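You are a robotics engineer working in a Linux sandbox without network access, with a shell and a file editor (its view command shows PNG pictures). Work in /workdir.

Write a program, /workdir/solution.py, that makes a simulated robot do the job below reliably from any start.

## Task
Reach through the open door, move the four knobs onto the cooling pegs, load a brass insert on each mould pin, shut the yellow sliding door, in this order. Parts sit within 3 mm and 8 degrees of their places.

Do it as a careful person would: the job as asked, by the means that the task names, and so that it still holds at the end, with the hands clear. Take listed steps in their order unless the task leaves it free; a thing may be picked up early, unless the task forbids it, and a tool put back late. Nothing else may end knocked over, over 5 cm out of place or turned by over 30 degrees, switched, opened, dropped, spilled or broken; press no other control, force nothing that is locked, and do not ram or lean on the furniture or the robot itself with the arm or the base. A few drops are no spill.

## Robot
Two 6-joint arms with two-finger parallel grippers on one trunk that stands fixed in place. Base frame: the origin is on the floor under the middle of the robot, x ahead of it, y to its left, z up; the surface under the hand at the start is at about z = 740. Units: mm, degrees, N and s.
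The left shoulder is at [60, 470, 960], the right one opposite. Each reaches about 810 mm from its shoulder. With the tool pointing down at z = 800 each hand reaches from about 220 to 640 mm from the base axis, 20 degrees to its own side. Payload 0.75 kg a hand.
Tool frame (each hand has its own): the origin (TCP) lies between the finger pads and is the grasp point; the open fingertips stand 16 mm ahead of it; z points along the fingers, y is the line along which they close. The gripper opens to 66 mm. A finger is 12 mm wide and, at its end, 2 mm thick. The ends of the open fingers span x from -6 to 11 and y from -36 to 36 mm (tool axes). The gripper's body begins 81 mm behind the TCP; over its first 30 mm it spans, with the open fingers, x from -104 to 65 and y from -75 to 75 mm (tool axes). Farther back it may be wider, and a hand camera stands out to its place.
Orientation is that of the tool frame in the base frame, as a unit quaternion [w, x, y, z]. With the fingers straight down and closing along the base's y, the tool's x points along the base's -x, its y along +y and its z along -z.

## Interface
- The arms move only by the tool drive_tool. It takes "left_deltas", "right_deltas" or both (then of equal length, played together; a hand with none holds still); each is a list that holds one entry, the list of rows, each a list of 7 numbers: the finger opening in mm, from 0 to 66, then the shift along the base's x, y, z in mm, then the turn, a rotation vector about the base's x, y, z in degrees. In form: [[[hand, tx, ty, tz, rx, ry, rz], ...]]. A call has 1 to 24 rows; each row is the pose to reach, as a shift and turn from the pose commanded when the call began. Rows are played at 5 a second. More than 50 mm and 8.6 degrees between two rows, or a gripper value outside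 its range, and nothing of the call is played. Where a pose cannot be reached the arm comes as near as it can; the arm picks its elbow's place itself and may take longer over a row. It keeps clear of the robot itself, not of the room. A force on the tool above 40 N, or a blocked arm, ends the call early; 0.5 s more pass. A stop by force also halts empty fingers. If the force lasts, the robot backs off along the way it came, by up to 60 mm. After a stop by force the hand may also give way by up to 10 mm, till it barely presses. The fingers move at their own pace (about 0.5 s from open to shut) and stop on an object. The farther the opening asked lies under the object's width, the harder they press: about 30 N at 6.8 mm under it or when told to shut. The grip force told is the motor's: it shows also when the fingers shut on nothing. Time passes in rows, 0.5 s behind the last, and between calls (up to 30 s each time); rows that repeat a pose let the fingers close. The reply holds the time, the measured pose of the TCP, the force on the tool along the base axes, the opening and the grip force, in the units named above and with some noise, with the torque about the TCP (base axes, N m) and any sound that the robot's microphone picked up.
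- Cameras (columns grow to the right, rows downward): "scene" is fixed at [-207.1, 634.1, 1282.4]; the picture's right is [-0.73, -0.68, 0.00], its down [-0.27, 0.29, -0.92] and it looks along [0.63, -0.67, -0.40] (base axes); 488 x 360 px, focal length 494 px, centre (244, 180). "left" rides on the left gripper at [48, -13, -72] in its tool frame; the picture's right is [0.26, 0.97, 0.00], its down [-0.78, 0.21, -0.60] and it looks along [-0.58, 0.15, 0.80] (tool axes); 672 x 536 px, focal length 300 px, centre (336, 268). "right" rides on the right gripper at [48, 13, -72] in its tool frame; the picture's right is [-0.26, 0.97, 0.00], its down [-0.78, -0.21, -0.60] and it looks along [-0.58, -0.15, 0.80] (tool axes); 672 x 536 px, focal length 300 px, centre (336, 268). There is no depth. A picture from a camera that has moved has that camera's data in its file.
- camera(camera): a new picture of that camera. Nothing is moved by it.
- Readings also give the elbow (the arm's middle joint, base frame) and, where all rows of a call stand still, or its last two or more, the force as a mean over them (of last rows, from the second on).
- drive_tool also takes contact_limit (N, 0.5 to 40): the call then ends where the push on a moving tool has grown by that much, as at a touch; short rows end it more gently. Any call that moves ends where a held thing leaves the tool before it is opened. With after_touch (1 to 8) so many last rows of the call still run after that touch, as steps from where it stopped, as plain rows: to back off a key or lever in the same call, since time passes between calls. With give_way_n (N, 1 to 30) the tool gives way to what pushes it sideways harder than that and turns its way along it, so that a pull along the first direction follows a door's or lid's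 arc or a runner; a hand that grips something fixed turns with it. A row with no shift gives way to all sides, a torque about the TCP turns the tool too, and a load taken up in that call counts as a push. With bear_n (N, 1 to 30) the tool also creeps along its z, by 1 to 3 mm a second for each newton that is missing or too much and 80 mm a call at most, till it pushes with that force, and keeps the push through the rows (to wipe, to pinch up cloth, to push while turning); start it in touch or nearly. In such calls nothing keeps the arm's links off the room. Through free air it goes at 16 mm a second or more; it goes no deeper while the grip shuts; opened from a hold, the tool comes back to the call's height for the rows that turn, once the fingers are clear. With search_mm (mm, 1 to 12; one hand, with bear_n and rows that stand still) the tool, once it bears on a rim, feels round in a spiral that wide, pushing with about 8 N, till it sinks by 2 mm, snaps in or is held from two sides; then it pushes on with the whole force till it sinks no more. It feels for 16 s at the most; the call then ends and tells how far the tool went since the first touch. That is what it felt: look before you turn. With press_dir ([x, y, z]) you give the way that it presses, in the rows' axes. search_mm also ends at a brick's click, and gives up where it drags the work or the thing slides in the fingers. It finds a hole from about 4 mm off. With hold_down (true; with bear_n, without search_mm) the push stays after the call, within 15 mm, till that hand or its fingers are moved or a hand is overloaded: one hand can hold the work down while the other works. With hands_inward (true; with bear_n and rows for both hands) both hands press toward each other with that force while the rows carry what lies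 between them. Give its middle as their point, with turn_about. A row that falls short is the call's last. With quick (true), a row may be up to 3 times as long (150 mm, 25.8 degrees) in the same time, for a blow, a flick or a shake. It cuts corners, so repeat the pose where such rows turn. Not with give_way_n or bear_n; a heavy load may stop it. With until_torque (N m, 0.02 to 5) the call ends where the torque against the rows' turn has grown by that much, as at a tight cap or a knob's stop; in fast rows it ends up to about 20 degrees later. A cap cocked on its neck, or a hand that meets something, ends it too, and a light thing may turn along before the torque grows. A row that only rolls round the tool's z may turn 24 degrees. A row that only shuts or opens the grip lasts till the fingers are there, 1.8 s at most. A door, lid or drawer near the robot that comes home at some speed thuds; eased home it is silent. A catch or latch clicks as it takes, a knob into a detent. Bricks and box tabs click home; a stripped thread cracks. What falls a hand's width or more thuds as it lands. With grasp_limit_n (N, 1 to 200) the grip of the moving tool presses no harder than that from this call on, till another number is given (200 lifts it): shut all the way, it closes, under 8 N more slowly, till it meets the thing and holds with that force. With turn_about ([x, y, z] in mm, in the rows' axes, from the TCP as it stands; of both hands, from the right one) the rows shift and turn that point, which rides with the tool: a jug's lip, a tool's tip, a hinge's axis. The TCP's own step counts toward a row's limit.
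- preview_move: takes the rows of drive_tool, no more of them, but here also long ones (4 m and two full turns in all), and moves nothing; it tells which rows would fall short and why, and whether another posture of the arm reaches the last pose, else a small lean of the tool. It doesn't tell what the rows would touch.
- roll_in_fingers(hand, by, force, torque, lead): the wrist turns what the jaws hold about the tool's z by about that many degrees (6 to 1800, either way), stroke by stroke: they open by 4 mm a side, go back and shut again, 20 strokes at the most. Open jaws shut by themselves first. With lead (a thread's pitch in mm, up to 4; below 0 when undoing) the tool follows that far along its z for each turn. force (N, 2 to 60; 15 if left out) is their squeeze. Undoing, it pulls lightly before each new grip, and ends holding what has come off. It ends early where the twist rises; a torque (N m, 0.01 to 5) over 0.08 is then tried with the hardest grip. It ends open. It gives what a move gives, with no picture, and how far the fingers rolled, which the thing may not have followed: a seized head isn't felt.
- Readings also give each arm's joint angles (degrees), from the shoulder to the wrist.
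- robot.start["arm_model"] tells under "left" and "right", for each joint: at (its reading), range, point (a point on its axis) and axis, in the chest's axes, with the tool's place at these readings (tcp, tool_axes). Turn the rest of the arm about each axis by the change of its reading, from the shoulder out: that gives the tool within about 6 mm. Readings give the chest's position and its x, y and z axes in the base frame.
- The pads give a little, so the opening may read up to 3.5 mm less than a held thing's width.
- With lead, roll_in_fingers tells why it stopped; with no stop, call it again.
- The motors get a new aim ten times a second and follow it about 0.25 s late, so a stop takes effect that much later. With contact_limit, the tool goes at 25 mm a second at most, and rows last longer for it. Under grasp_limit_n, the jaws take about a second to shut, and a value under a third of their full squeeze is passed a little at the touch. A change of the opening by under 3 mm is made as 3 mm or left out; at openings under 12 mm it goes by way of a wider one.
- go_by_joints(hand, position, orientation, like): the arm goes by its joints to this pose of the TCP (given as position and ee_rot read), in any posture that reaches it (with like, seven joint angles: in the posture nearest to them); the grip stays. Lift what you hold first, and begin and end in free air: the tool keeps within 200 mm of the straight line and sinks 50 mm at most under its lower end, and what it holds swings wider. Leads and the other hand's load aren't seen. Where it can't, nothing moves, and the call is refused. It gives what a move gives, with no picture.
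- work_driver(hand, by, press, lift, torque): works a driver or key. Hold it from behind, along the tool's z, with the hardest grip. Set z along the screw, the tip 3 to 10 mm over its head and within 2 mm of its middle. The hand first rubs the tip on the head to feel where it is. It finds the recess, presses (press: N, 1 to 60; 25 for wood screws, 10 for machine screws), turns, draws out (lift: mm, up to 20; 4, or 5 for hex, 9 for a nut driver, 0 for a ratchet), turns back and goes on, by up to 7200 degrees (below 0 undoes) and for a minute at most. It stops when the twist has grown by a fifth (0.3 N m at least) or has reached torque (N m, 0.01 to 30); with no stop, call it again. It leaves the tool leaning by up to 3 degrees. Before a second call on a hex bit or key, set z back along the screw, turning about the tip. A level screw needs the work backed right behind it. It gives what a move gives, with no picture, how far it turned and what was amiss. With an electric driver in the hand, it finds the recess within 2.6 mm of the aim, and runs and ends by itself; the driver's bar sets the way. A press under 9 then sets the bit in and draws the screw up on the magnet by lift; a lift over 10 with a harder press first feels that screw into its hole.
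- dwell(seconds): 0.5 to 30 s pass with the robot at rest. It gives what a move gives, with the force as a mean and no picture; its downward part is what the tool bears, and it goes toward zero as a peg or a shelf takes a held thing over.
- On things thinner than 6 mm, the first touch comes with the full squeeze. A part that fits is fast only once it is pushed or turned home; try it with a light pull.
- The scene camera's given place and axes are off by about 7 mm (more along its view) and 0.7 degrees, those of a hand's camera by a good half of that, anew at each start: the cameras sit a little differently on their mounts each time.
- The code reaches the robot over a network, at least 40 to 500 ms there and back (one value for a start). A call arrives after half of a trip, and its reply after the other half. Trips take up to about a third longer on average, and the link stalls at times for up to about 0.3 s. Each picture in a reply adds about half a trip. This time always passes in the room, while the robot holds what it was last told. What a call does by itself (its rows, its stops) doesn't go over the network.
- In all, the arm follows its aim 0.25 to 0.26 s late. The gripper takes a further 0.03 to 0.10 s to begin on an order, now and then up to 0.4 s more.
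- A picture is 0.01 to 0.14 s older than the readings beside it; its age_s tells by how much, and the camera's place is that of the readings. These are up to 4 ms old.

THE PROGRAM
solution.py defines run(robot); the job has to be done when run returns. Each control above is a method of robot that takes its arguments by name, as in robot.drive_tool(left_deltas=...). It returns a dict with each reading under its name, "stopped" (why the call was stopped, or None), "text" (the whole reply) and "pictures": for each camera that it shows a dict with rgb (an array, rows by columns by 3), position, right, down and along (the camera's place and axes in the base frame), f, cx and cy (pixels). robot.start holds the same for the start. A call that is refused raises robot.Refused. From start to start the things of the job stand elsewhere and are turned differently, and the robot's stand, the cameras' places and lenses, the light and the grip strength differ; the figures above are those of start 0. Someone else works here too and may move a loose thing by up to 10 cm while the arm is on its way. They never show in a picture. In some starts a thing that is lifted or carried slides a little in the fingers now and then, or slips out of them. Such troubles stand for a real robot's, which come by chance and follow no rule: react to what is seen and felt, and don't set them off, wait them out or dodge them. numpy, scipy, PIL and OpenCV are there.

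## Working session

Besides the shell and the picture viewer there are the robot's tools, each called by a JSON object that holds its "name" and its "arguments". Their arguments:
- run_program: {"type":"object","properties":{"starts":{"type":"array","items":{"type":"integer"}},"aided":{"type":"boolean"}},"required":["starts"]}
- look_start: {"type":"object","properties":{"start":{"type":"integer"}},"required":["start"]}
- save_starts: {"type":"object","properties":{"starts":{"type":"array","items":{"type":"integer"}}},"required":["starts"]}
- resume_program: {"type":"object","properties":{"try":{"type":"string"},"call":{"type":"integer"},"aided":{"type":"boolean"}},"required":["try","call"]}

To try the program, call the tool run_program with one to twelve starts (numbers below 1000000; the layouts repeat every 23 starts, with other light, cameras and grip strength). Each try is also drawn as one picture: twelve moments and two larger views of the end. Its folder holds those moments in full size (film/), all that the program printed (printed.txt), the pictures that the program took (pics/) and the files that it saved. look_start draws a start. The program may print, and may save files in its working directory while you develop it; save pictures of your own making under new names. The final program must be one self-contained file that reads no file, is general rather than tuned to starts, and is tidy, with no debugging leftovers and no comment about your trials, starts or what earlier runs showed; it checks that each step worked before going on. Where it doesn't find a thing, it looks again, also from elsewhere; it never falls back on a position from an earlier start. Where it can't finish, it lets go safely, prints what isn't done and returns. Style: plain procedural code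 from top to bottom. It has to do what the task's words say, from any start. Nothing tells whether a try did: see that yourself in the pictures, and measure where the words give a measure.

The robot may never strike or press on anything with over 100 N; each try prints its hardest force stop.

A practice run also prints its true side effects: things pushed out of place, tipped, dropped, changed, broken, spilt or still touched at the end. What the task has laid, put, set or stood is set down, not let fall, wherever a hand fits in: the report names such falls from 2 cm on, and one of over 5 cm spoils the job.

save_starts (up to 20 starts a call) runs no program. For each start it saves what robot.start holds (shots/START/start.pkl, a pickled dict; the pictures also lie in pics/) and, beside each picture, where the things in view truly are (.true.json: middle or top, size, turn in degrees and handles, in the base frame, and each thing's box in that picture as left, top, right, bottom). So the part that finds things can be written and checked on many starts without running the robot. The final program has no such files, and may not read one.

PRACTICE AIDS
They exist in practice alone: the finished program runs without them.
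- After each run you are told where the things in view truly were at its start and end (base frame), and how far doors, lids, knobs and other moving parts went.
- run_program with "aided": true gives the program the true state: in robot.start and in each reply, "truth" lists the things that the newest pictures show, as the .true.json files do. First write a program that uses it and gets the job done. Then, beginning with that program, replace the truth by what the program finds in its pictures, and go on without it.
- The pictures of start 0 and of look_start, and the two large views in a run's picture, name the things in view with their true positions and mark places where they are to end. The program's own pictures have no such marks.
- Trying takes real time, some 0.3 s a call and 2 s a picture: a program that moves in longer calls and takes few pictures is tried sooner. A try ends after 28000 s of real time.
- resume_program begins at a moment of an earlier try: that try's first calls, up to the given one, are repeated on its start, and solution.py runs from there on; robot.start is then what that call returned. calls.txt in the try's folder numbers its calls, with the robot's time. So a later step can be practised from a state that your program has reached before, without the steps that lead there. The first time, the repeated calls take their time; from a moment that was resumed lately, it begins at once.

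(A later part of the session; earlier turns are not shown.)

View /workdir/pics/m1.png

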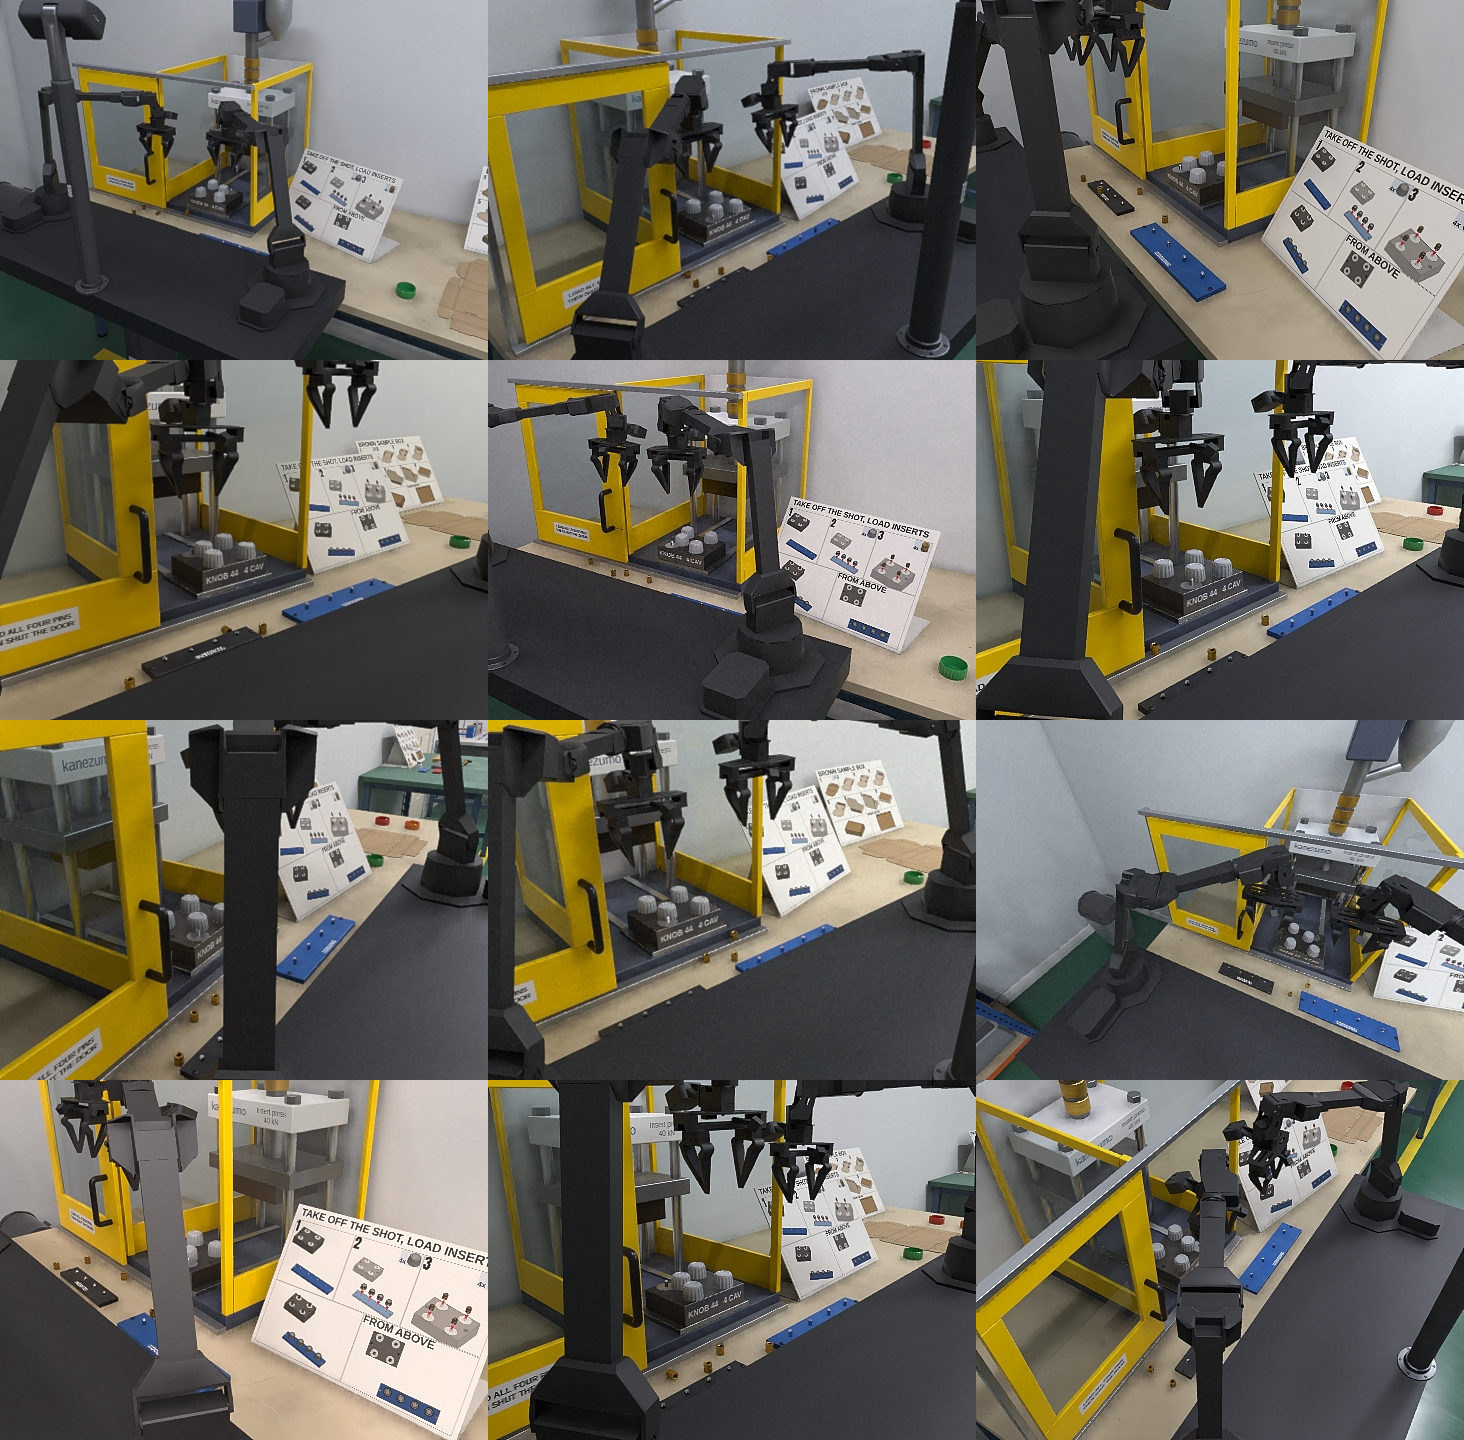

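```bash
mkdir -p /workdir/dev; cd /workdir; cat > dev/base0.py <<'E'
import numpy as np, pickle
from scipy.spatial.transform import Rotation as Rot

def orient(yaw, tilt):
    a, t = np.radians([yaw, tilt])
    z = np.array([np.sin(t)*np.cos(a), np.sin(t)*np.sin(a), -np.cos(t)])
    y = np.array([-np.sin(a), np.cos(a), 0.0])
    return np.column_stack([np.cross(y, z), y, z])
def pose(r, h):
    q = r[h+'_ee_rot']
    return np.array(r[h+'_position'], float), Rot.from_quat([q[1], q[2], q[3], q[0]]).as_matrix()
class S: pass
LOG=[]
def init(robot):
    S.r = robot.start; S.grip={'left':66,'right':66}; S.robot=robot
def move(h, p, R, grip=None, step=35, hold=1, **kw):
    p0, R0 = pose(S.r, h)
    if grip is not None: S.grip[h]=grip
    d = np.array(p, float)-p0; w = Rot.from_matrix(R@R0.T).as_rotvec(degrees=True)
    n = int(max(1, np.ceil(np.linalg.norm(d)/step), np.ceil(np.linalg.norm(w)/7)))
    k=int(np.ceil(n/22))
    for j in range(k):
        m=int(np.ceil(n/k))
        rows = [[S.grip[h], *(d*(i+1)/m/k), *(w*(i+1)/m/k)] for i in range(m)]
        rows += [rows[-1]]*hold
        S.r = S.robot.drive_tool(**{h+'_deltas': [[[float(x) for x in r] for r in rows]]}, **kw)
    p1,R1=pose(S.r,h)
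    print('move',h,np.round(p,1),'err',np.round(p1-p,1),np.round(Rot.from_matrix(R1@R.T).as_rotvec(degrees=True),1),'F',S.r[h+'_wrist_force'],'gap',S.r[h+'_finger_gap'],S.r['stopped'],'t',S.r['time_s'], list(S.r.get('pictures',{}).keys()))
    return S.r
def look(h):
    r=S.robot.camera(camera=h)
    LOG.append(r)
    return r
def save():
    pickle.dump(LOG,open('log.pkl','wb'))
E
cat > dev/e1.py <<'E'
def run(robot):
    init(robot)
    r=move('right',[250,-330,1000],orient(-20,25)); print(r['text'])
    move('right',[300,-420,900],orient(-10,25)); r=look('right'); print(r['text'])
    move('right',[250,-330,1000],orient(0,0))
    move('right',[270,-190,880],orient(20,0)); look('right')
    move('right',[285,-200,800],orient(20,25)); look('right')
    move('right',[250,-330,1000],orient(0,0))
    move('left',[300,140,900],orient(-40,0)); look('left')
    move('left',[330,150,800],orient(-10,0)); look('left')
    move('left',[300,140,920],orient(-30,0))
    move('left',[420,20,920],orient(-30,20)); look('left')
    move('left',[400,30,880],orient(-30,30)); look('left')
    move('left',[300,140,920],orient(-30,0))
    move('left',[250,290,800],orient(20,25)); look('left')
    move('left',[250,250,920],orient(0,30)); look('left')
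    look('scene')
    save()
E
cat dev/base0.py dev/e1.py > solution.py
```

```text
(no output)
```

{"name": "run_program", "arguments": {"starts": [0], "aided": true}}

```text
start 0: the program ran to its end; ended at 35 s after 24 calls; force stops 0; side effects: none; picture: runs/004_start0/film.png
truly, at the start (base frame, mm): fluted knob middle [456.0, 11.0, 849.0], turned -88.0 degrees; brass insert middle [387.0, 54.0, 763.0], turned 32.0 degrees; fluted knob middle [433.0, -54.0, 849.0], turned -90.0 degrees; brass insert middle [278.0, 313.0, 749.0], turned 17.0 degrees; fluted knob middle [517.0, 33.0, 849.0], turned -90.0 degrees; brass insert middle [363.0, 145.0, 747.0], turned -91.0 degrees; fluted knob middle [517.0, -54.0, 849.0], turned -90.0 degrees; brass insert middle [268.0, -87.0, 761.0], turned -102.0 degrees; yellow sliding door middle [394.0, 373.0, 1003.0], slid to 395.0 (shut 0.0, open 395.0)
truly, at the end (base frame, mm): brass insert middle [387.0, 54.0, 763.0], turned 32.0 degrees; brass insert middle [278.0, 313.0, 749.0], turned 17.0 degrees; fluted knob middle [517.0, 33.0, 849.0], turned -90.0 degrees; brass insert middle [354.0, 231.0, 747.0], turned -12.0 degrees; fluted knob middle [517.0, -54.0, 849.0], turned -90.0 degrees; brass insert middle [268.0, -87.0, 761.0], turned -102.0 degrees; yellow sliding door middle [394.0, 373.0, 1003.0], slid to 395.0 (shut 0.0, open 395.0); leaflet middle [496.0, -494.0, 873.0], turned -96.0 degrees
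truly, parts that move: yellow sliding door slides from 0 (shut) to 395 (open) mm: 395 at the start, 395 to 395 on the way, 395 at the end
move right [ 250 -330 1000] err [-1.5 -2.2  3.1] [-0.1  0.1  0.7] F [2.2, 3.1, 1.4] gap 66.0 None t 2.3 []
time_s: 2.3
left_position: [275.8, 85.6, 1060.9]
left_ee_rot: [-0.005, 0.001, 1.0, 0.007]
left_wrist_force: [-0.3, 0.1, -1.2]
left_wrist_torque: [-0.08, -0.09, 0.03]
left_finger_gap: 66.0
left_finger_force: 0.1
left_joint angles: [60.6, 17.3, 0.0, 66.6, 0.2, 97.2, 60.5]
left_elbow: [131.9, 343.0, 1228.9]
right_position: [248.5, -332.2, 1003.1]
right_ee_rot: [0.213, 0.164, 0.963, -0.037]
right_wrist_force: [2.2, 3.1, 1.4]
right_wrist_torque: [-0.03, 0.07, -0.07]
right_finger_gap: 66.0
right_finger_force: 0.2
right_joint angles: [56.6, -29.0, 0.0, 131.9, -25.3, 72.5, 82.6]
right_elbow: [9.1, -548.0, 1250.8]
right joints allow a turn about the tool's z of: [90.0, -250.0]
chest position: [0.0, 0.1, 960.0]
chest axes: [[1.0, 0.0, 0.0], [0.0, 1.0, 0.0], [0.0, 0.0, 1.0]]
move right [ 300 -420  900] err [-2.1  0.6  3.1] [ 0.8 -0.8 -0.5] F [-0.2, 1.2, 2.4] gap 66.0 None t 4.4 []
taken
move right [ 250 -330 1000] err [ 1.6 -2.8 -4.8] [-0.3  0.3  0. ] F [-2.6, -2.1, -1.7] gap 66.0 None t 6.9 []
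move right [ 270 -190  880] err [-2.6 -0.5 -0.2] [-0.4  0.3 -0.1] F [-2.9, -4.4, 1.0] gap 66.0 None t 9.2 []
move right [ 285 -200  800] err [4.7 4.3 4.2] [ 0.6 -0.5  0.3] F [0.4, 1.1, 1.1] gap 66.0 None t 11.7 []
move right [ 250 -330 1000] err [-1.6 -2.3 -6.6] [-0.6  1.1  0.2] F [0.3, 0.6, -3.1] gap 66.0 None t 14.7 []
move left [300 140 900] err [-0.1  2.4  6.4] [-0.9  0.2  0. ] F [0.4, -0.8, 2.0] gap 66.0 None t 16.9 []
move left [330 150 800] err [-3.5 -2.9 -1.4] [ 0.2 -0.2 -0.6] F [0.7, -0.8, 2.2] gap 66.0 None t 19.5 []
move left [300 140 920] err [  1.    7.7 -13.5] [1.6 1.4 1. ] F [1.6, -0.5, -3.0] gap 66.0 None t 22.0 []
move left [420  20 920] err [ 0.7 -2.2  6.1] [-0.6 -0.4 -0.6] F [-3.6, 6.9, 0.0] gap 66.0 None t 24.2 []
move left [400  30 880] err [  1.   -0.6 -10.5] [ 1.   0.4 -0.2] F [4.8, -7.1, -2.2] gap 66.0 None t 26.2 []
move left [300 140 920] err [ 0.6 -5.2  9.3] [-0.8 -0.8  0.5] F [3.1, -5.7, -2.1] gap 66.0 None t 28.7 []
move left [250 290 800] err [ 0.2  2.1 12.2] [-0.1 -1.3 -0. ] F [0.7, -1.9, 2.0] gap 66.0 None t 31.4 []
move left [250 250 920] err [-2.3  4.5 -9.9] [1.4 0.7 0. ] F [0.1, -0.2, -4.3] gap 66.0 None t 33.7 []
```

```bash
cd /workdir; ls -R runs/004_start0; cat runs/004_start0/calls.txt | cut -c1-150 | head -30
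```

```text
runs/004_start0:
calls.txt
film
film.png
log.pkl
pics
printed.txt
solution.py

runs/004_start0/film:
00_0s.png
01_7s.png
02_7s.png
03_12s.png
04_17s.png
05_17s.png
06_24s.png
07_24s.png
08_31s.png
09_35s.png
10_35s.png
11_35s.png

runs/004_start0/pics:
000_left.json
000_left.png
000_right.json
000_right.png
000_scene.json
000_scene.png
003_right.json
003_right.png
007_right.json
007_right.png
009_right.json
009_right.png
013_left.json
013_left.png
016_left.json
016_left.png
020_left.json
020_left.png
022_left.json
022_left.png
026_left.json
026_left.png
028_left.json
028_left.png
029_scene.json
029_scene.png
1 2.3 s drive_tool
2 4.4 s drive_tool
3 4.7 s camera
4 6.9 s drive_tool
5 9.2 s drive_tool
6 9.6 s camera
7 11.7 s drive_tool
8 12.0 s camera
9 14.7 s drive_tool
10 16.9 s drive_tool
11 17.3 s camera
12 19.5 s drive_tool
13 19.8 s camera
14 22.0 s drive_tool
15 24.2 s drive_tool
16 24.5 s camera
17 26.2 s drive_tool
18 26.5 s camera
19 28.7 s drive_tool
20 31.4 s drive_tool
21 31.7 s camera
22 33.7 s drive_tool
23 34.0 s camera
24 34.6 s camera
```

View /workdir/runs/004_start0/film.png

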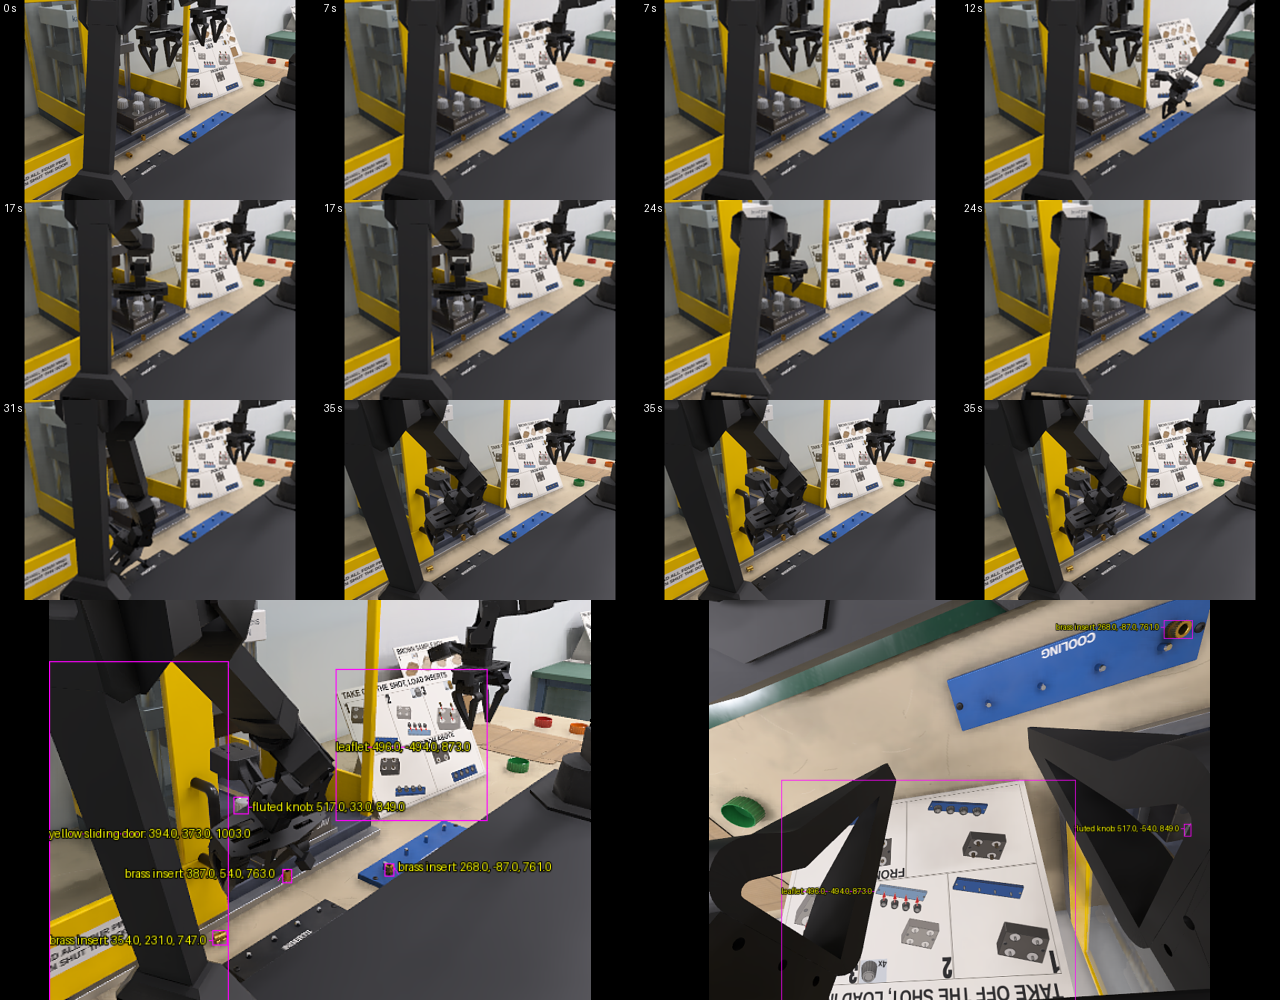

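```bash
cd /workdir; cat > dev/mont.py <<'E'
import sys
from PIL import Image
def mont(files,out,cols=2,scale=1.0,rot=True,crop=None):
    ims=[]
    for f in files:
        m=Image.open(f).convert('RGB')
        if crop: m=m.crop(crop)
        if rot: m=m.rotate(180)
        ims.append(m.resize((int(m.width*scale),int(m.height*scale)),Image.LANCZOS))
    w=max(m.width for m in ims);h=max(m.height for m in ims)
    W=Image.new('RGB',(w*cols,h*((len(ims)+cols-1)//cols)))
    for i,m in enumerate(ims): W.paste(m,(w*(i%cols),h*(i//cols)))
    W.save(out)
if __name__=='__main__':
    mont(sys.argv[4:],sys.argv[1],int(sys.argv[2]),float(sys.argv[3]))
E
cd runs/004_start0/pics; python3 /workdir/dev/mont.py /workdir/pics/m2.png 2 1 003_right.png 007_right.png 009_right.png 016_left.png 020_left.png 022_left.png
```

```text
(no output)
```

View /workdir/pics/m2.png

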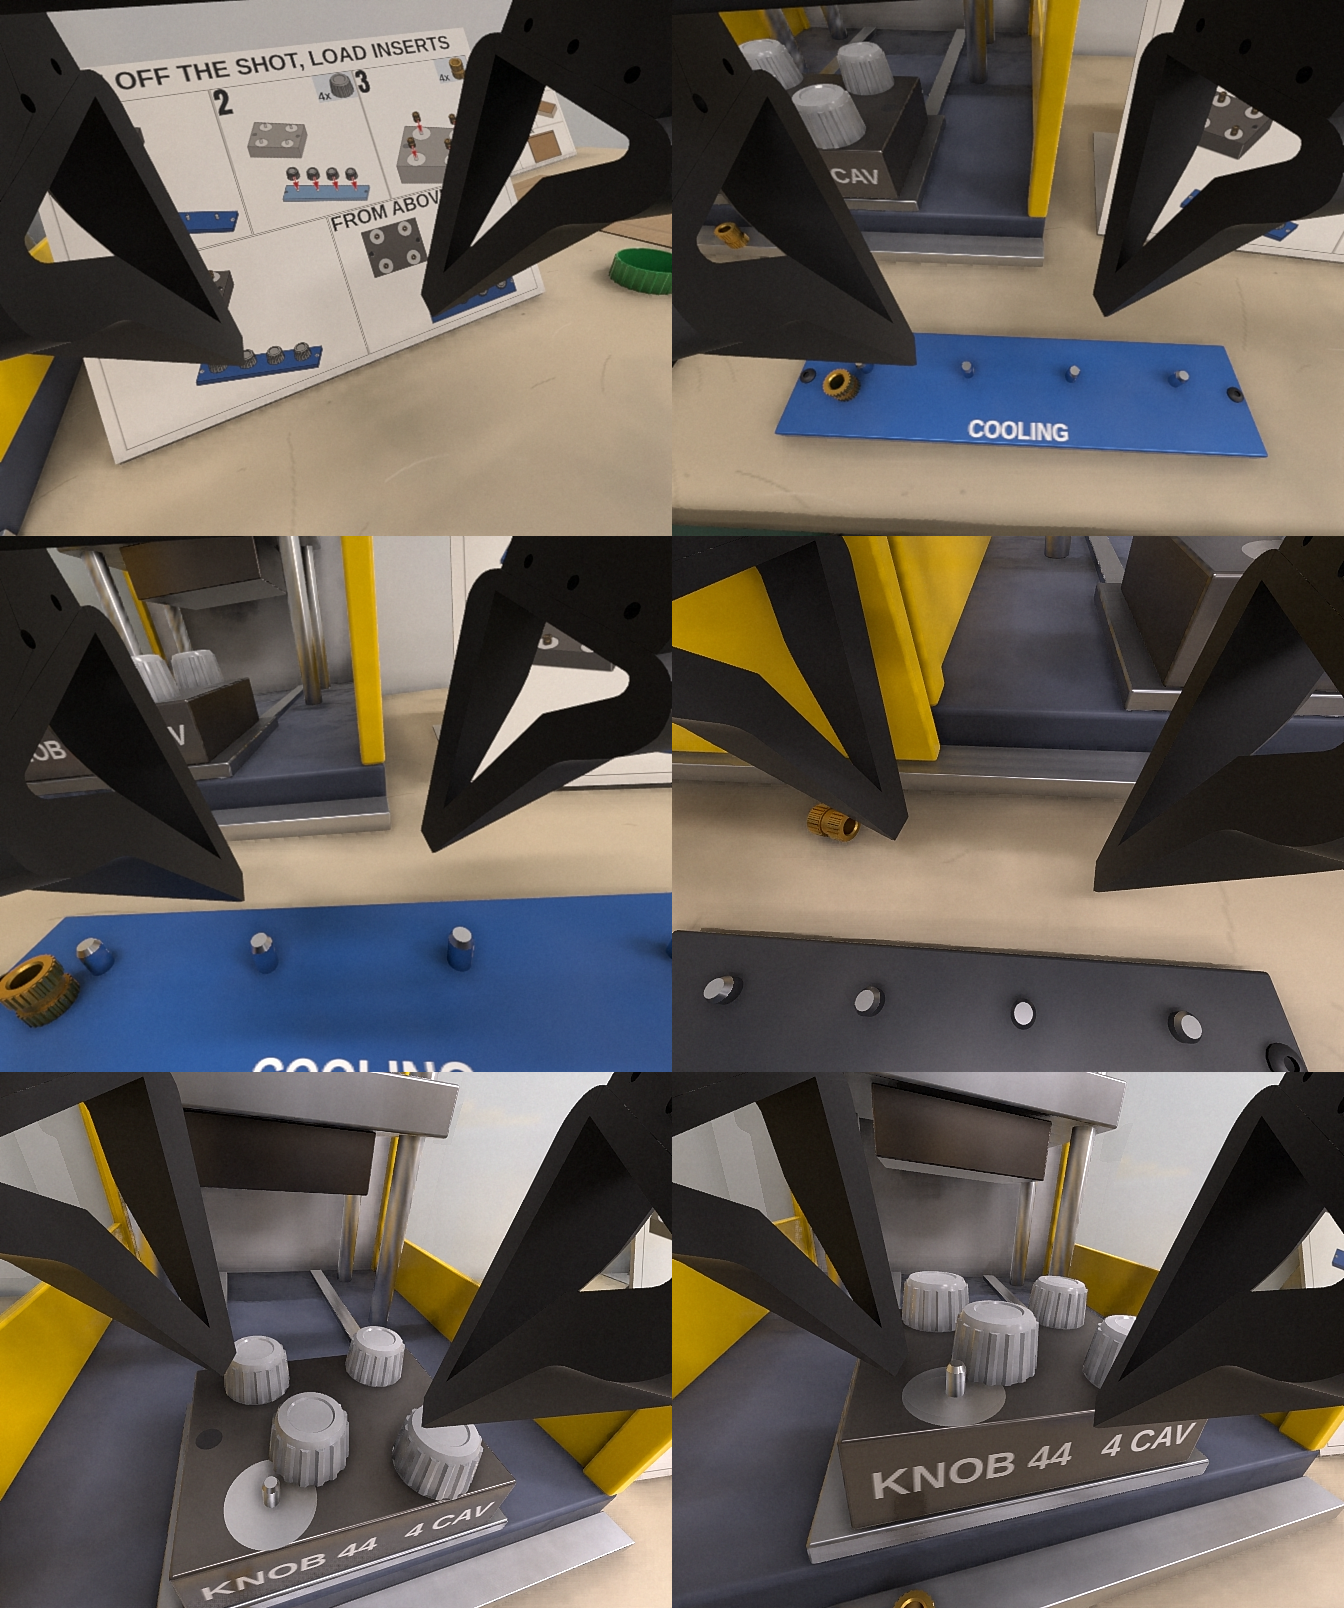

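```bash
cd /workdir/runs/004_start0/pics; python3 -c "
from PIL import Image
def c(f,x,y,r=60,s=360):
    m=Image.open(f).rotate(180); return m.crop((x-r,y-r,x+r,y+r)).resize((s,s),Image.LANCZOS)
L=[c('009_right.png',60,450),c('016_left.png',160,285,40),c('022_left.png',283,310),c('009_right.png',460,410,40),c('022_left.png',325,270),c('020_left.png',310,365),c('003_right.png',430,100,80),c('007_right.png',170,385,40)]
W=Image.new('RGB',(360*4,720))
for i,m in enumerate(L): W.paste(m,(360*(i%4),360*(i//4)))
W.save('/workdir/pics/m3.png')
"; cd ..; python3 -c "
import pickle
L=pickle.load(open('log.pkl','rb'))
print(L[3].keys()); print(L[3]['truth']); print({k:v for k,v in L[3]['pictures']['left'].items() if k!='rgb'})
"
```

```text
dict_keys(['stopped', 'text', 'taken', 'truth', 'pictures'])
[{'name': 'fluted knob', 'centre': [456.0, 11.0, 849.0], 'size': [44.0, 41.0, 28.0], 'yaw': -88.0, 'tilt': 0, 'foot_top_z': [835.0, 863.0]}, {'name': 'brass insert', 'centre': [387.0, 54.0, 763.0], 'size': [16.0, 16.0, 18.0], 'yaw': 32.0, 'tilt': 0, 'foot_top_z': [754.0, 772.0]}, {'name': 'fluted knob', 'centre': [433.0, -54.0, 849.0], 'size': [44.0, 41.0, 28.0], 'yaw': -90.0, 'tilt': 0, 'foot_top_z': [835.0, 863.0]}, {'name': 'fluted knob', 'centre': [517.0, 33.0, 849.0], 'size': [44.0, 41.0, 28.0], 'yaw': -90.0, 'tilt': 0, 'foot_top_z': [835.0, 863.0]}, {'name': 'brass insert', 'centre': [363.0, 145.0, 747.0], 'size': [16.0, 16.0, 18.0], 'yaw': -91.0, 'tilt': 90, 'foot_top_z': [737.0, 758.0]}, {'name': 'fluted knob', 'centre': [517.0, -54.0, 849.0], 'size': [44.0, 41.0, 28.0], 'yaw': -90.0, 'tilt': 0, 'foot_top_z': [835.0, 863.0]}, {'name': 'brass insert', 'centre': [268.0, -87.0, 761.0], 'size': [16.0, 16.0, 18.0], 'yaw': -102.0, 'tilt': 0, 'foot_top_z': [752.0, 770.0]}, {'name':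 'yellow sliding door', 'centre': [394.0, 373.0, 1003.0], 'handles': [[349.0, 225.0, 930.0]], 'moves': 'slides', 'axis': [0.0, 1.0, 0.0], 'now': 395.0, 'shut_open': [0.0, 395.0]}, {'name': 'leaflet', 'centre': [496.0, -494.0, 873.0], 'size': [420.0, 193.0, 265.0], 'yaw': -96.0, 'tilt': 0, 'foot_top_z': [740.0, 1005.0]}]
{'position': array([254.1, 164.1, 977.4]), 'right': array([ 0.4236,  0.9057, -0.015 ]), 'down': array([ 0.7287, -0.3308,  0.5996]), 'along': array([ 0.5382, -0.265 , -0.8001]), 'f': 300.1, 'cx': 336.0, 'cy': 268.0, 'age_s': 0.082}
```

View /workdir/pics/m3.png

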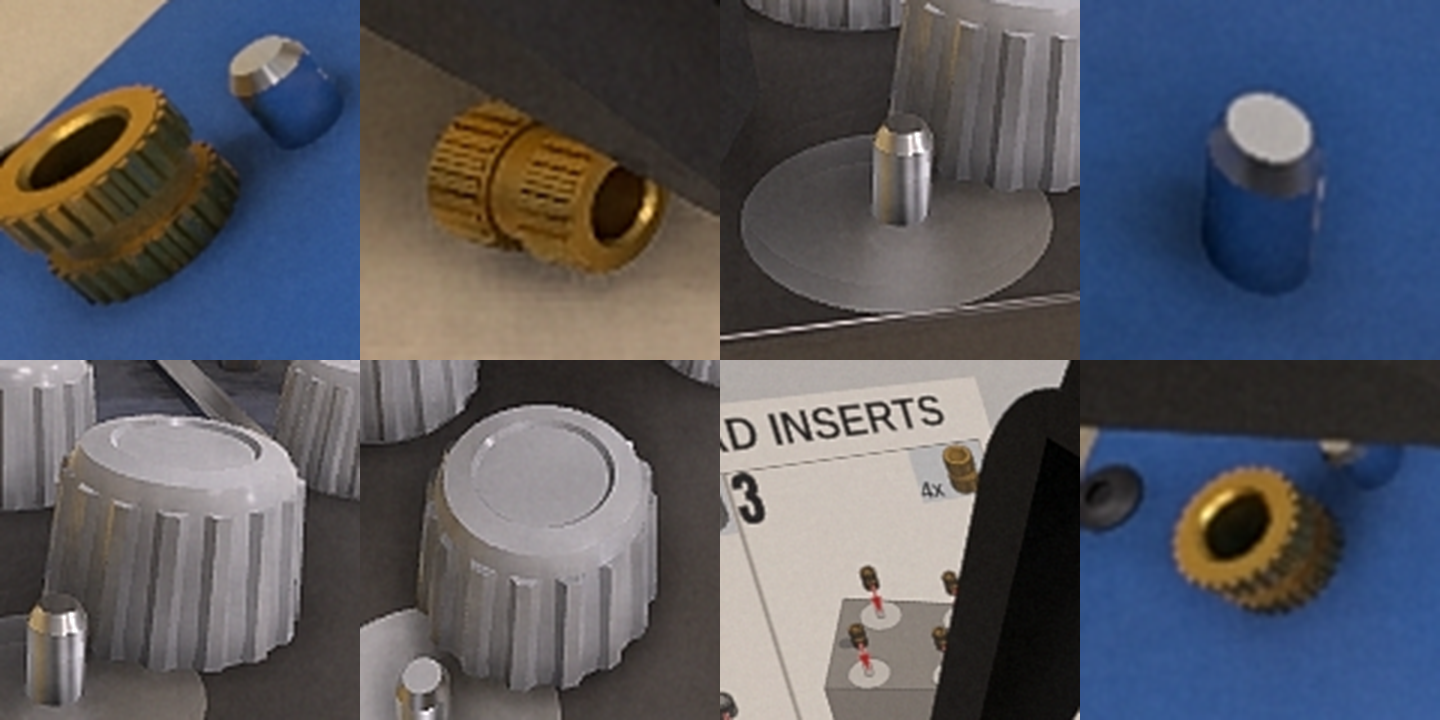

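```bash
cd /workdir; cat > dev/geo.py <<'E'
import numpy as np, json, cv2, pickle
from scipy.spatial.transform import Rotation as Rot
from scipy.optimize import least_squares
from PIL import Image
np.set_printoptions(precision=2,suppress=True,linewidth=160)
def load(f):
    j=json.load(open(f+'.json')); 
    R=np.column_stack([j['right'],j['down'],j['along']]); u,_,v=np.linalg.svd(R); R=u@v
    return dict(R=R,p=np.array(j['position']),f=j['f'],c=np.array([j['cx'],j['cy']]),rgb=np.array(Image.open(f+'.png').convert('RGB')))
def proj(c,P):
    q=(np.asarray(P,float)-c['p'])@c['R']; return q[...,:2]/q[...,2:]*c['f']+c['c']
def ray(c,uv):
    uv=np.asarray(uv,float); d=np.concatenate([(uv-c['c'])/c['f'],np.ones(uv.shape[:-1]+(1,))],-1); return d@c['R'].T
def onpl(c,uv,val,ax=2):
    d=ray(c,uv); return c['p']+d*((val-c['p'][ax])/d[...,ax:ax+1])
def pert(c,x):
    d=dict(c); d['p']=c['p']+x[:3]; d['R']=Rot.from_rotvec(x[3:],degrees=True).as_matrix()@c['R']; return d
def up(uv): return np.array([672,536])-np.array(uv,float)
E
cat > dev/t1.py <<'E'
from geo import *
D='../runs/004_start0/pics/'
cams={k:load(D+k) for k in ['020_left','022_left','016_left','007_right','009_right']}
# upright picks
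obs={
'020_left':dict(kBL=(256,279),kBR=(377,265),kL=(311,343),dFL=(271,433),mBL=(197,300),mFL=(168,508),mFR=(515,409),pinFL=(270,409),bedFR=(615,423),sillFR=(634,473),slFR=(508,446)),
'022_left':dict(kBL=(264,204),kBR=(386,207),kL=(325,237),dFL=(283,322),mFL=(167,368),pinFL=(283,291),mFLb=(178,461),slFL=(135,474),slFR=(536,386),bedFR=(643,377),sillFR=(668,420)),
'016_left':dict(mFL=(541,37),mFLb=(508,141),slFL=(455,152),doorB=(267,224)),
'007_right':dict(kBR=(193,54),kFR=(150,100),mFR=(208,147),mBR=(248,79),slFR=(235,200),bedFR=(373,219),sillFR=(372,256),cFL=(104,433),cFR=(595,455),cBR=(555,346),p2=(296,366),p3=(403,369),p4=(512,376),mFRb=(199,197)),
'009_right':dict(mFR=(187,170),mBR=(248,143),slFR=(232,229),bedFR=(385,229),sillFR=(389,279),cBL=(66,381),p1=(89,409),p2=(261,403),p3=(461,398),mFRb=(205,226)),
}
known=dict(kBL=(517,33,863),kBR=(517,-54,863),kL=(456,11,863),kFR=(433,-54,863),dFL=(433,33,835))
zk=dict(mBL=835,mFL=835,mFR=835,mBR=835,cFL=752,cFR=752,cBR=752,cBL=752,sillFR=754,doorB=756)
names=sorted({n for o in obs.values() for n in o}-set(known))
X0={}
for n in names:
    for k,o in obs.items():
        if n in o: X0[n]=onpl(cams[k],up(o[n]),zk.get(n,780))
ks=list(obs)
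def res(x):
    r=[];P=dict(known); P.update({n:x[30+3*i:33+3*i] for i,n in enumerate(names)})
    for i,k in enumerate(ks):
        c=pert(cams[k],x[6*i:6*i+6]); r+=list(x[6*i:6*i+6]/[8,8,8,4,4,4])
        for n,uv in obs[k].items(): r+=list((proj(c,P[n])-up(uv))/1.5)
    for n in names: r.append((P[n][2]-zk[n])*3 if n in zk else (P[n][2]-780)/100)
    r+=[P['p1'][2]-P['p2'][2],P['p4'][2]-P['p2'][2],P['mFL'][0]-P['mFR'][0],P['mFL'][1]-P['mBL'][1],P['mFR'][1]-P['mBR'][1]]
    return np.array(r)
s=least_squares(res,np.r_[np.zeros(30),np.concatenate([X0[n] for n in names])],loss='soft_l1')
print(s.cost)
for i,k in enumerate(ks): print(k,s.x[6*i:6*i+6])
for i,n in enumerate(names): print(n,s.x[30+3*i:33+3*i])
E
cd dev; python3 t1.py
```

```text
40.13408888028054
020_left [ 1.89 -3.59 -2.69  0.23 -1.4  -0.36]
022_left [ 4.07 -5.07  0.28  0.8  -0.41 -0.96]
016_left [ 6.69 -5.36 -0.98 -1.51 -0.07 -0.72]
007_right [-0.4  -3.95  0.93  1.7  -1.17 -1.74]
009_right [ 2.35 -2.26 10.34  3.25  1.2  -1.59]
bedFR [ 410.32 -214.8   775.4 ]
cBL [315.42 -35.23 752.  ]
cBR [ 312.13 -340.87  752.  ]
cFL [242.21 -52.71 752.  ]
cFR [ 247.43 -338.61  752.  ]
doorB [392.84 177.51 756.  ]
mBL [538.45  72.2  834.99]
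mBR [537.81 -90.39 835.04]
mFL [414.15  72.77 835.03]
mFLb [404.73  71.61 802.5 ]
mFR [413.97 -90.69 835.05]
mFRb [410.29 -86.88 796.1 ]
p1 [280.69 -98.22 774.79]
p2 [ 280.72 -166.79  774.79]
p3 [ 284.81 -232.12  768.18]
p4 [ 281.67 -293.32  774.79]
pinFL [436.33  33.03 847.44]
sillFR [ 386.14 -214.57  753.99]
slFL [412.25  87.82 790.78]
slFR [ 411.84 -106.39  790.95]
```

```bash
cd /workdir; cat > dev/e2.py <<'E'
def step(h,d,w,n=1,hold=0,**kw):
    rows=[[66.0,*[float(v) for v in d*(i+1)/n],*[float(v) for v in w*(i+1)/n]] for i in range(n)]
    rows+=[rows[-1]]*hold
    S.r=S.robot.drive_tool(**{h+'_deltas':[rows]},**kw)
    LOG.append(dict(h=h,d=d,w=w,n=n,hold=hold,r=S.r))
def go(h,p,R):
    p0,R0=pose(S.r,h); d=np.array(p,float)-p0; w=Rot.from_matrix(R@R0.T).as_rotvec(degrees=True)
    n=int(max(1,np.ceil(np.linalg.norm(d)/30),np.ceil(np.linalg.norm(w)/7)))
    step(h,d,w,n,1)
def run(robot):
    init(robot); LOG.append(dict(r={k:v for k,v in robot.start.items() if k!='pictures'}))
    rng=np.random.default_rng(1)
    go('right',[230,-330,1000],orient(0,0))
    for h,p,R in [('left',[440,20,930],orient(-45,28)),('left',[290,140,830],orient(-50,10)),('left',[230,330,1000],orient(0,0)),('right',[290,-190,840],orient(45,25)),('right',[280,-150,950],orient(45,25)),('right',[480,-40,930],orient(45,28))]:
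        go(h,p,R)
        if p[2]>940: continue
        off=np.zeros(3); ow=np.zeros(3)
        for i in range(40):
            s=rng.choice([1,3,8])
            d=rng.normal(size=3)*s-0.2*off; w=rng.normal(size=3)*s/5-0.2*ow
            off+=d; ow+=w
            step(h,d,w,1,int(rng.choice([0,2])))
            if i%8==0: step(h,d*0,w*0,1,3)
    save()
E
cat dev/base0.py dev/e2.py > solution.py
```

```text
(no output)
```

{"name": "run_program", "arguments": {"starts": [0,6]}}

```text
start 0: the program ran to its end; ended at 252 s after 187 calls; force stops 0; side effects: none; picture: runs/005_start0/film.png
truly, at the start (base frame, mm): fluted knob middle [456.0, 11.0, 849.0], turned -88.0 degrees; brass insert middle [387.0, 54.0, 763.0], turned 32.0 degrees; fluted knob middle [433.0, -54.0, 849.0], turned -90.0 degrees; brass insert middle [278.0, 313.0, 749.0], turned 17.0 degrees; fluted knob middle [517.0, 33.0, 849.0], turned -90.0 degrees; brass insert middle [363.0, 145.0, 747.0], turned -91.0 degrees; fluted knob middle [517.0, -54.0, 849.0], turned -90.0 degrees; brass insert middle [268.0, -87.0, 761.0], turned -102.0 degrees; yellow sliding door middle [394.0, 373.0, 1003.0], slid to 395.0 (shut 0.0, open 395.0)
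truly, at the end (base frame, mm): fluted knob middle [456.0, 11.0, 849.0], turned -88.0 degrees; brass insert middle [387.0, 54.0, 763.0], turned 32.0 degrees; fluted knob middle [433.0, -54.0, 849.0], turned -90.0 degrees; brass insert middle [278.0, 313.0, 749.0], turned 17.0 degrees; fluted knob middle [517.0, 33.0, 849.0], turned -90.0 degrees; brass insert middle [363.0, 145.0, 747.0], turned -91.0 degrees; fluted knob middle [517.0, -54.0, 849.0], turned -90.0 degrees; brass insert middle [268.0, -87.0, 761.0], turned -102.0 degrees; yellow sliding door middle [394.0, 373.0, 1003.0], slid to 395.0 (shut 0.0, open 395.0)
truly, parts that move: yellow sliding door slides from 0 (shut) to 395 (open) mm: 395 at the start, 395 to 395 on the way, 395 at the end

start 6: the program ran to its end; ended at 219 s after 187 calls; force stops 0; side effects: none; picture: runs/005_start6/film.png
truly, at the start (base frame, mm): fluted knob middle [458.0, 14.0, 849.0], turned -97.0 degrees; brass insert middle [355.0, 304.0, 749.0], turned 125.0 degrees; fluted knob middle [433.0, -54.0, 849.0], turned -90.0 degrees; brass insert middle [327.0, 183.0, 749.0], turned 99.0 degrees; fluted knob middle [517.0, 33.0, 849.0], turned -90.0 degrees; brass insert middle [348.0, 149.0, 749.0], turned 170.0 degrees; fluted knob middle [517.0, -54.0, 849.0], turned -90.0 degrees; brass insert middle [346.0, 59.0, 749.0], turned -19.0 degrees; yellow sliding door middle [394.0, 373.0, 1003.0], slid to 395.0 (shut 0.0, open 395.0)
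truly, at the end (base frame, mm): fluted knob middle [458.0, 14.0, 849.0], turned -97.0 degrees; brass insert middle [355.0, 304.0, 749.0], turned 125.0 degrees; fluted knob middle [433.0, -54.0, 849.0], turned -90.0 degrees; brass insert middle [327.0, 183.0, 749.0], turned 99.0 degrees; fluted knob middle [517.0, 33.0, 849.0], turned -90.0 degrees; brass insert middle [348.0, 149.0, 749.0], turned 170.0 degrees; fluted knob middle [517.0, -54.0, 849.0], turned -90.0 degrees; brass insert middle [346.0, 59.0, 749.0], turned -19.0 degrees; yellow sliding door middle [394.0, 373.0, 1003.0], slid to 395.0 (shut 0.0, open 395.0)
truly, parts that move: yellow sliding door slides from 0 (shut) to 395 (open) mm: 395 at the start, 395 to 395 on the way, 395 at the end
```

```bash
cd /workdir/dev; cat > kin.py <<'E'
import numpy as np
from scipy.spatial.transform import Rotation as Rot
SH={'left':np.array([60.,470,960]),'right':np.array([60.,-470,960])}
SG={'left':-1,'right':1}
L1,A1,L2,L3=305.85,np.radians(11.23),300.,199.7
def Ry(a): c,s=np.cos(a),np.sin(a); return np.array([[c,0,s],[0,1,0],[-s,0,c]])
def Rz(a): c,s=np.cos(a),np.sin(a); return np.array([[c,-s,0],[s,c,0],[0,0,1]])
def fk(h,q):
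    q=np.radians(q); s=SG[h]
    B=Rz(s*q[0]); e=SH[h]+(B@Ry(q[1]+A1))[:,2]*L1; F=B@Ry(q[1]+q[2]); w=e+F[:,2]*L2
    R=F@Rz(s*q[3])@Ry(q[4])@Rz(s*q[5]); return w+R[:,2]*L3,R
def ik(h,p,R):
    s=SG[h]; w=p-R[:,2]*L3-SH[h]; hd=np.arctan2(w[1],w[0]); r=np.hypot(w[0],w[1]); d=np.hypot(r,w[2])
    a=np.arctan2(r,w[2]); up=a-np.arccos((L1**2+d*d-L2**2)/(2*L1*d)); fo=a+np.arccos((L2**2+d*d-L1**2)/(2*L2*d))
    M=(Rz(hd)@Ry(fo)).T@R
    return np.degrees([s*hd,up-A1,fo-up+A1,s*np.arctan2(M[1,2],M[0,2]),np.arccos(M[2,2]),s*np.arctan2(M[2,1],-M[2,0])])
def pose(r, h):
    q = r[h+'_ee_rot']
    return np.array(r[h+'_position'], float), Rot.from_quat([q[1], q[2], q[3], q[0]]).as_matrix()
E
cat > t2.py <<'E'
from kin import *
import pickle,sys
import matplotlib; matplotlib.use('Agg'); import matplotlib.pyplot as plt
np.set_printoptions(precision=2,suppress=True,linewidth=160)
fig,ax=plt.subplots(6,2,figsize=(16,11))
for k,s in enumerate([0,6]):
    L=pickle.load(open(f'../runs/005_start{s}/log.pkl','rb'))
    cmd={h:[pose(L[0]['r'],h)[0],np.diag([-1.,1,-1])] for h in SH}
    E=[];D=[];prev={h:ik(h,*pose(L[0]['r'],h)) for h in SH};C=[]
    for e in L[1:]:
        h=e['h']; cmd[h]=[cmd[h][0]+e['d'],Rot.from_rotvec(e['w'],degrees=True).as_matrix()@cmd[h][1]]
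        qc=ik(h,*cmd[h]); q=ik(h,*pose(e['r'],h)); qr=np.delete(e['r'][h+'_joint angles'],2)
        E.append(qc-q); D.append(q-prev[h]); prev[h]=q; C.append(q-qr)
    E=np.array(E);D=np.array(D);print(np.mean(C,0),np.std(C,0))
    for j in range(6):
        ax[j,k].scatter(range(len(E)),E[:,j],c=np.clip(D[:,j],-.2,.2),cmap='coolwarm',s=14); ax[j,k].grid()
plt.tight_layout();plt.savefig('../pics/p.png',dpi=85)
E
python3 t2.py
```

```text
Traceback (most recent call last):
  File "/workdir/dev/t2.py", line 3, in <module>
    import matplotlib; matplotlib.use('Agg'); import matplotlib.pyplot as plt
    ^^^^^^^^^^^^^^^^^
ModuleNotFoundError: No module named 'matplotlib'
```

```bash
cd /workdir/dev; pip list 2>/dev/null; cat > plot.py <<'E'
import numpy as np, cv2
def scat(x,y,c=None,w=700,h=170,t=''):
    im=np.full((h,w,3),255,np.uint8); x=np.array(x,float);y=np.array(y,float)
    x0,x1,y0,y1=x.min(),x.max(),y.min(),y.max()
    X=40+(x-x0)/(x1-x0+1e-9)*(w-50);Y=h-12-(y-y0)/(y1-y0+1e-9)*(h-24)
    if y0<0<y1: yy=int(h-12+y0/(y1-y0)*(h-24)); cv2.line(im,(40,yy),(w,yy),(200,200,200))
    for i in range(len(x)):
        col=(120,120,120) if c is None or c[i]==0 else (0,0,220) if c[i]>0 else (220,80,0)
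        cv2.circle(im,(int(X[i]),int(Y[i])),2,col,-1)
    for s,p in [('%.2f'%y1,(0,12)),('%.2f'%y0,(0,h-4)),(t+' x %.1f..%.1f'%(x0,x1),(w//2,12))]: cv2.putText(im,s,p,0,.4,(0,0,0))
    cv2.rectangle(im,(0,0),(w-1,h-1),(0,0,0))
    return im
E
sed -i 's/^import matplotlib.*/from plot import */; /^fig,ax/c cols=[]' t2.py; sed -i '/for j in range(6):/,$d' t2.py; cat >> t2.py <<'E'
    cols.append(np.vstack([scat(range(len(E)),E[:,j],np.sign(D[:,j])*(abs(D[:,j])>.12),t='j%d'%j) for j in range(6)]))
cv2.imwrite('../pics/p.png',np.hstack(cols))
E
python3 t2.py
```

```text
[ 0.   -0.01  0.02 -0.03 -0.06  0.07] [0.04 0.04 0.07 0.15 0.08 0.18]
[-0.   -0.01  0.02 -0.03 -0.06  0.08] [0.04 0.04 0.07 0.13 0.09 0.15]
```

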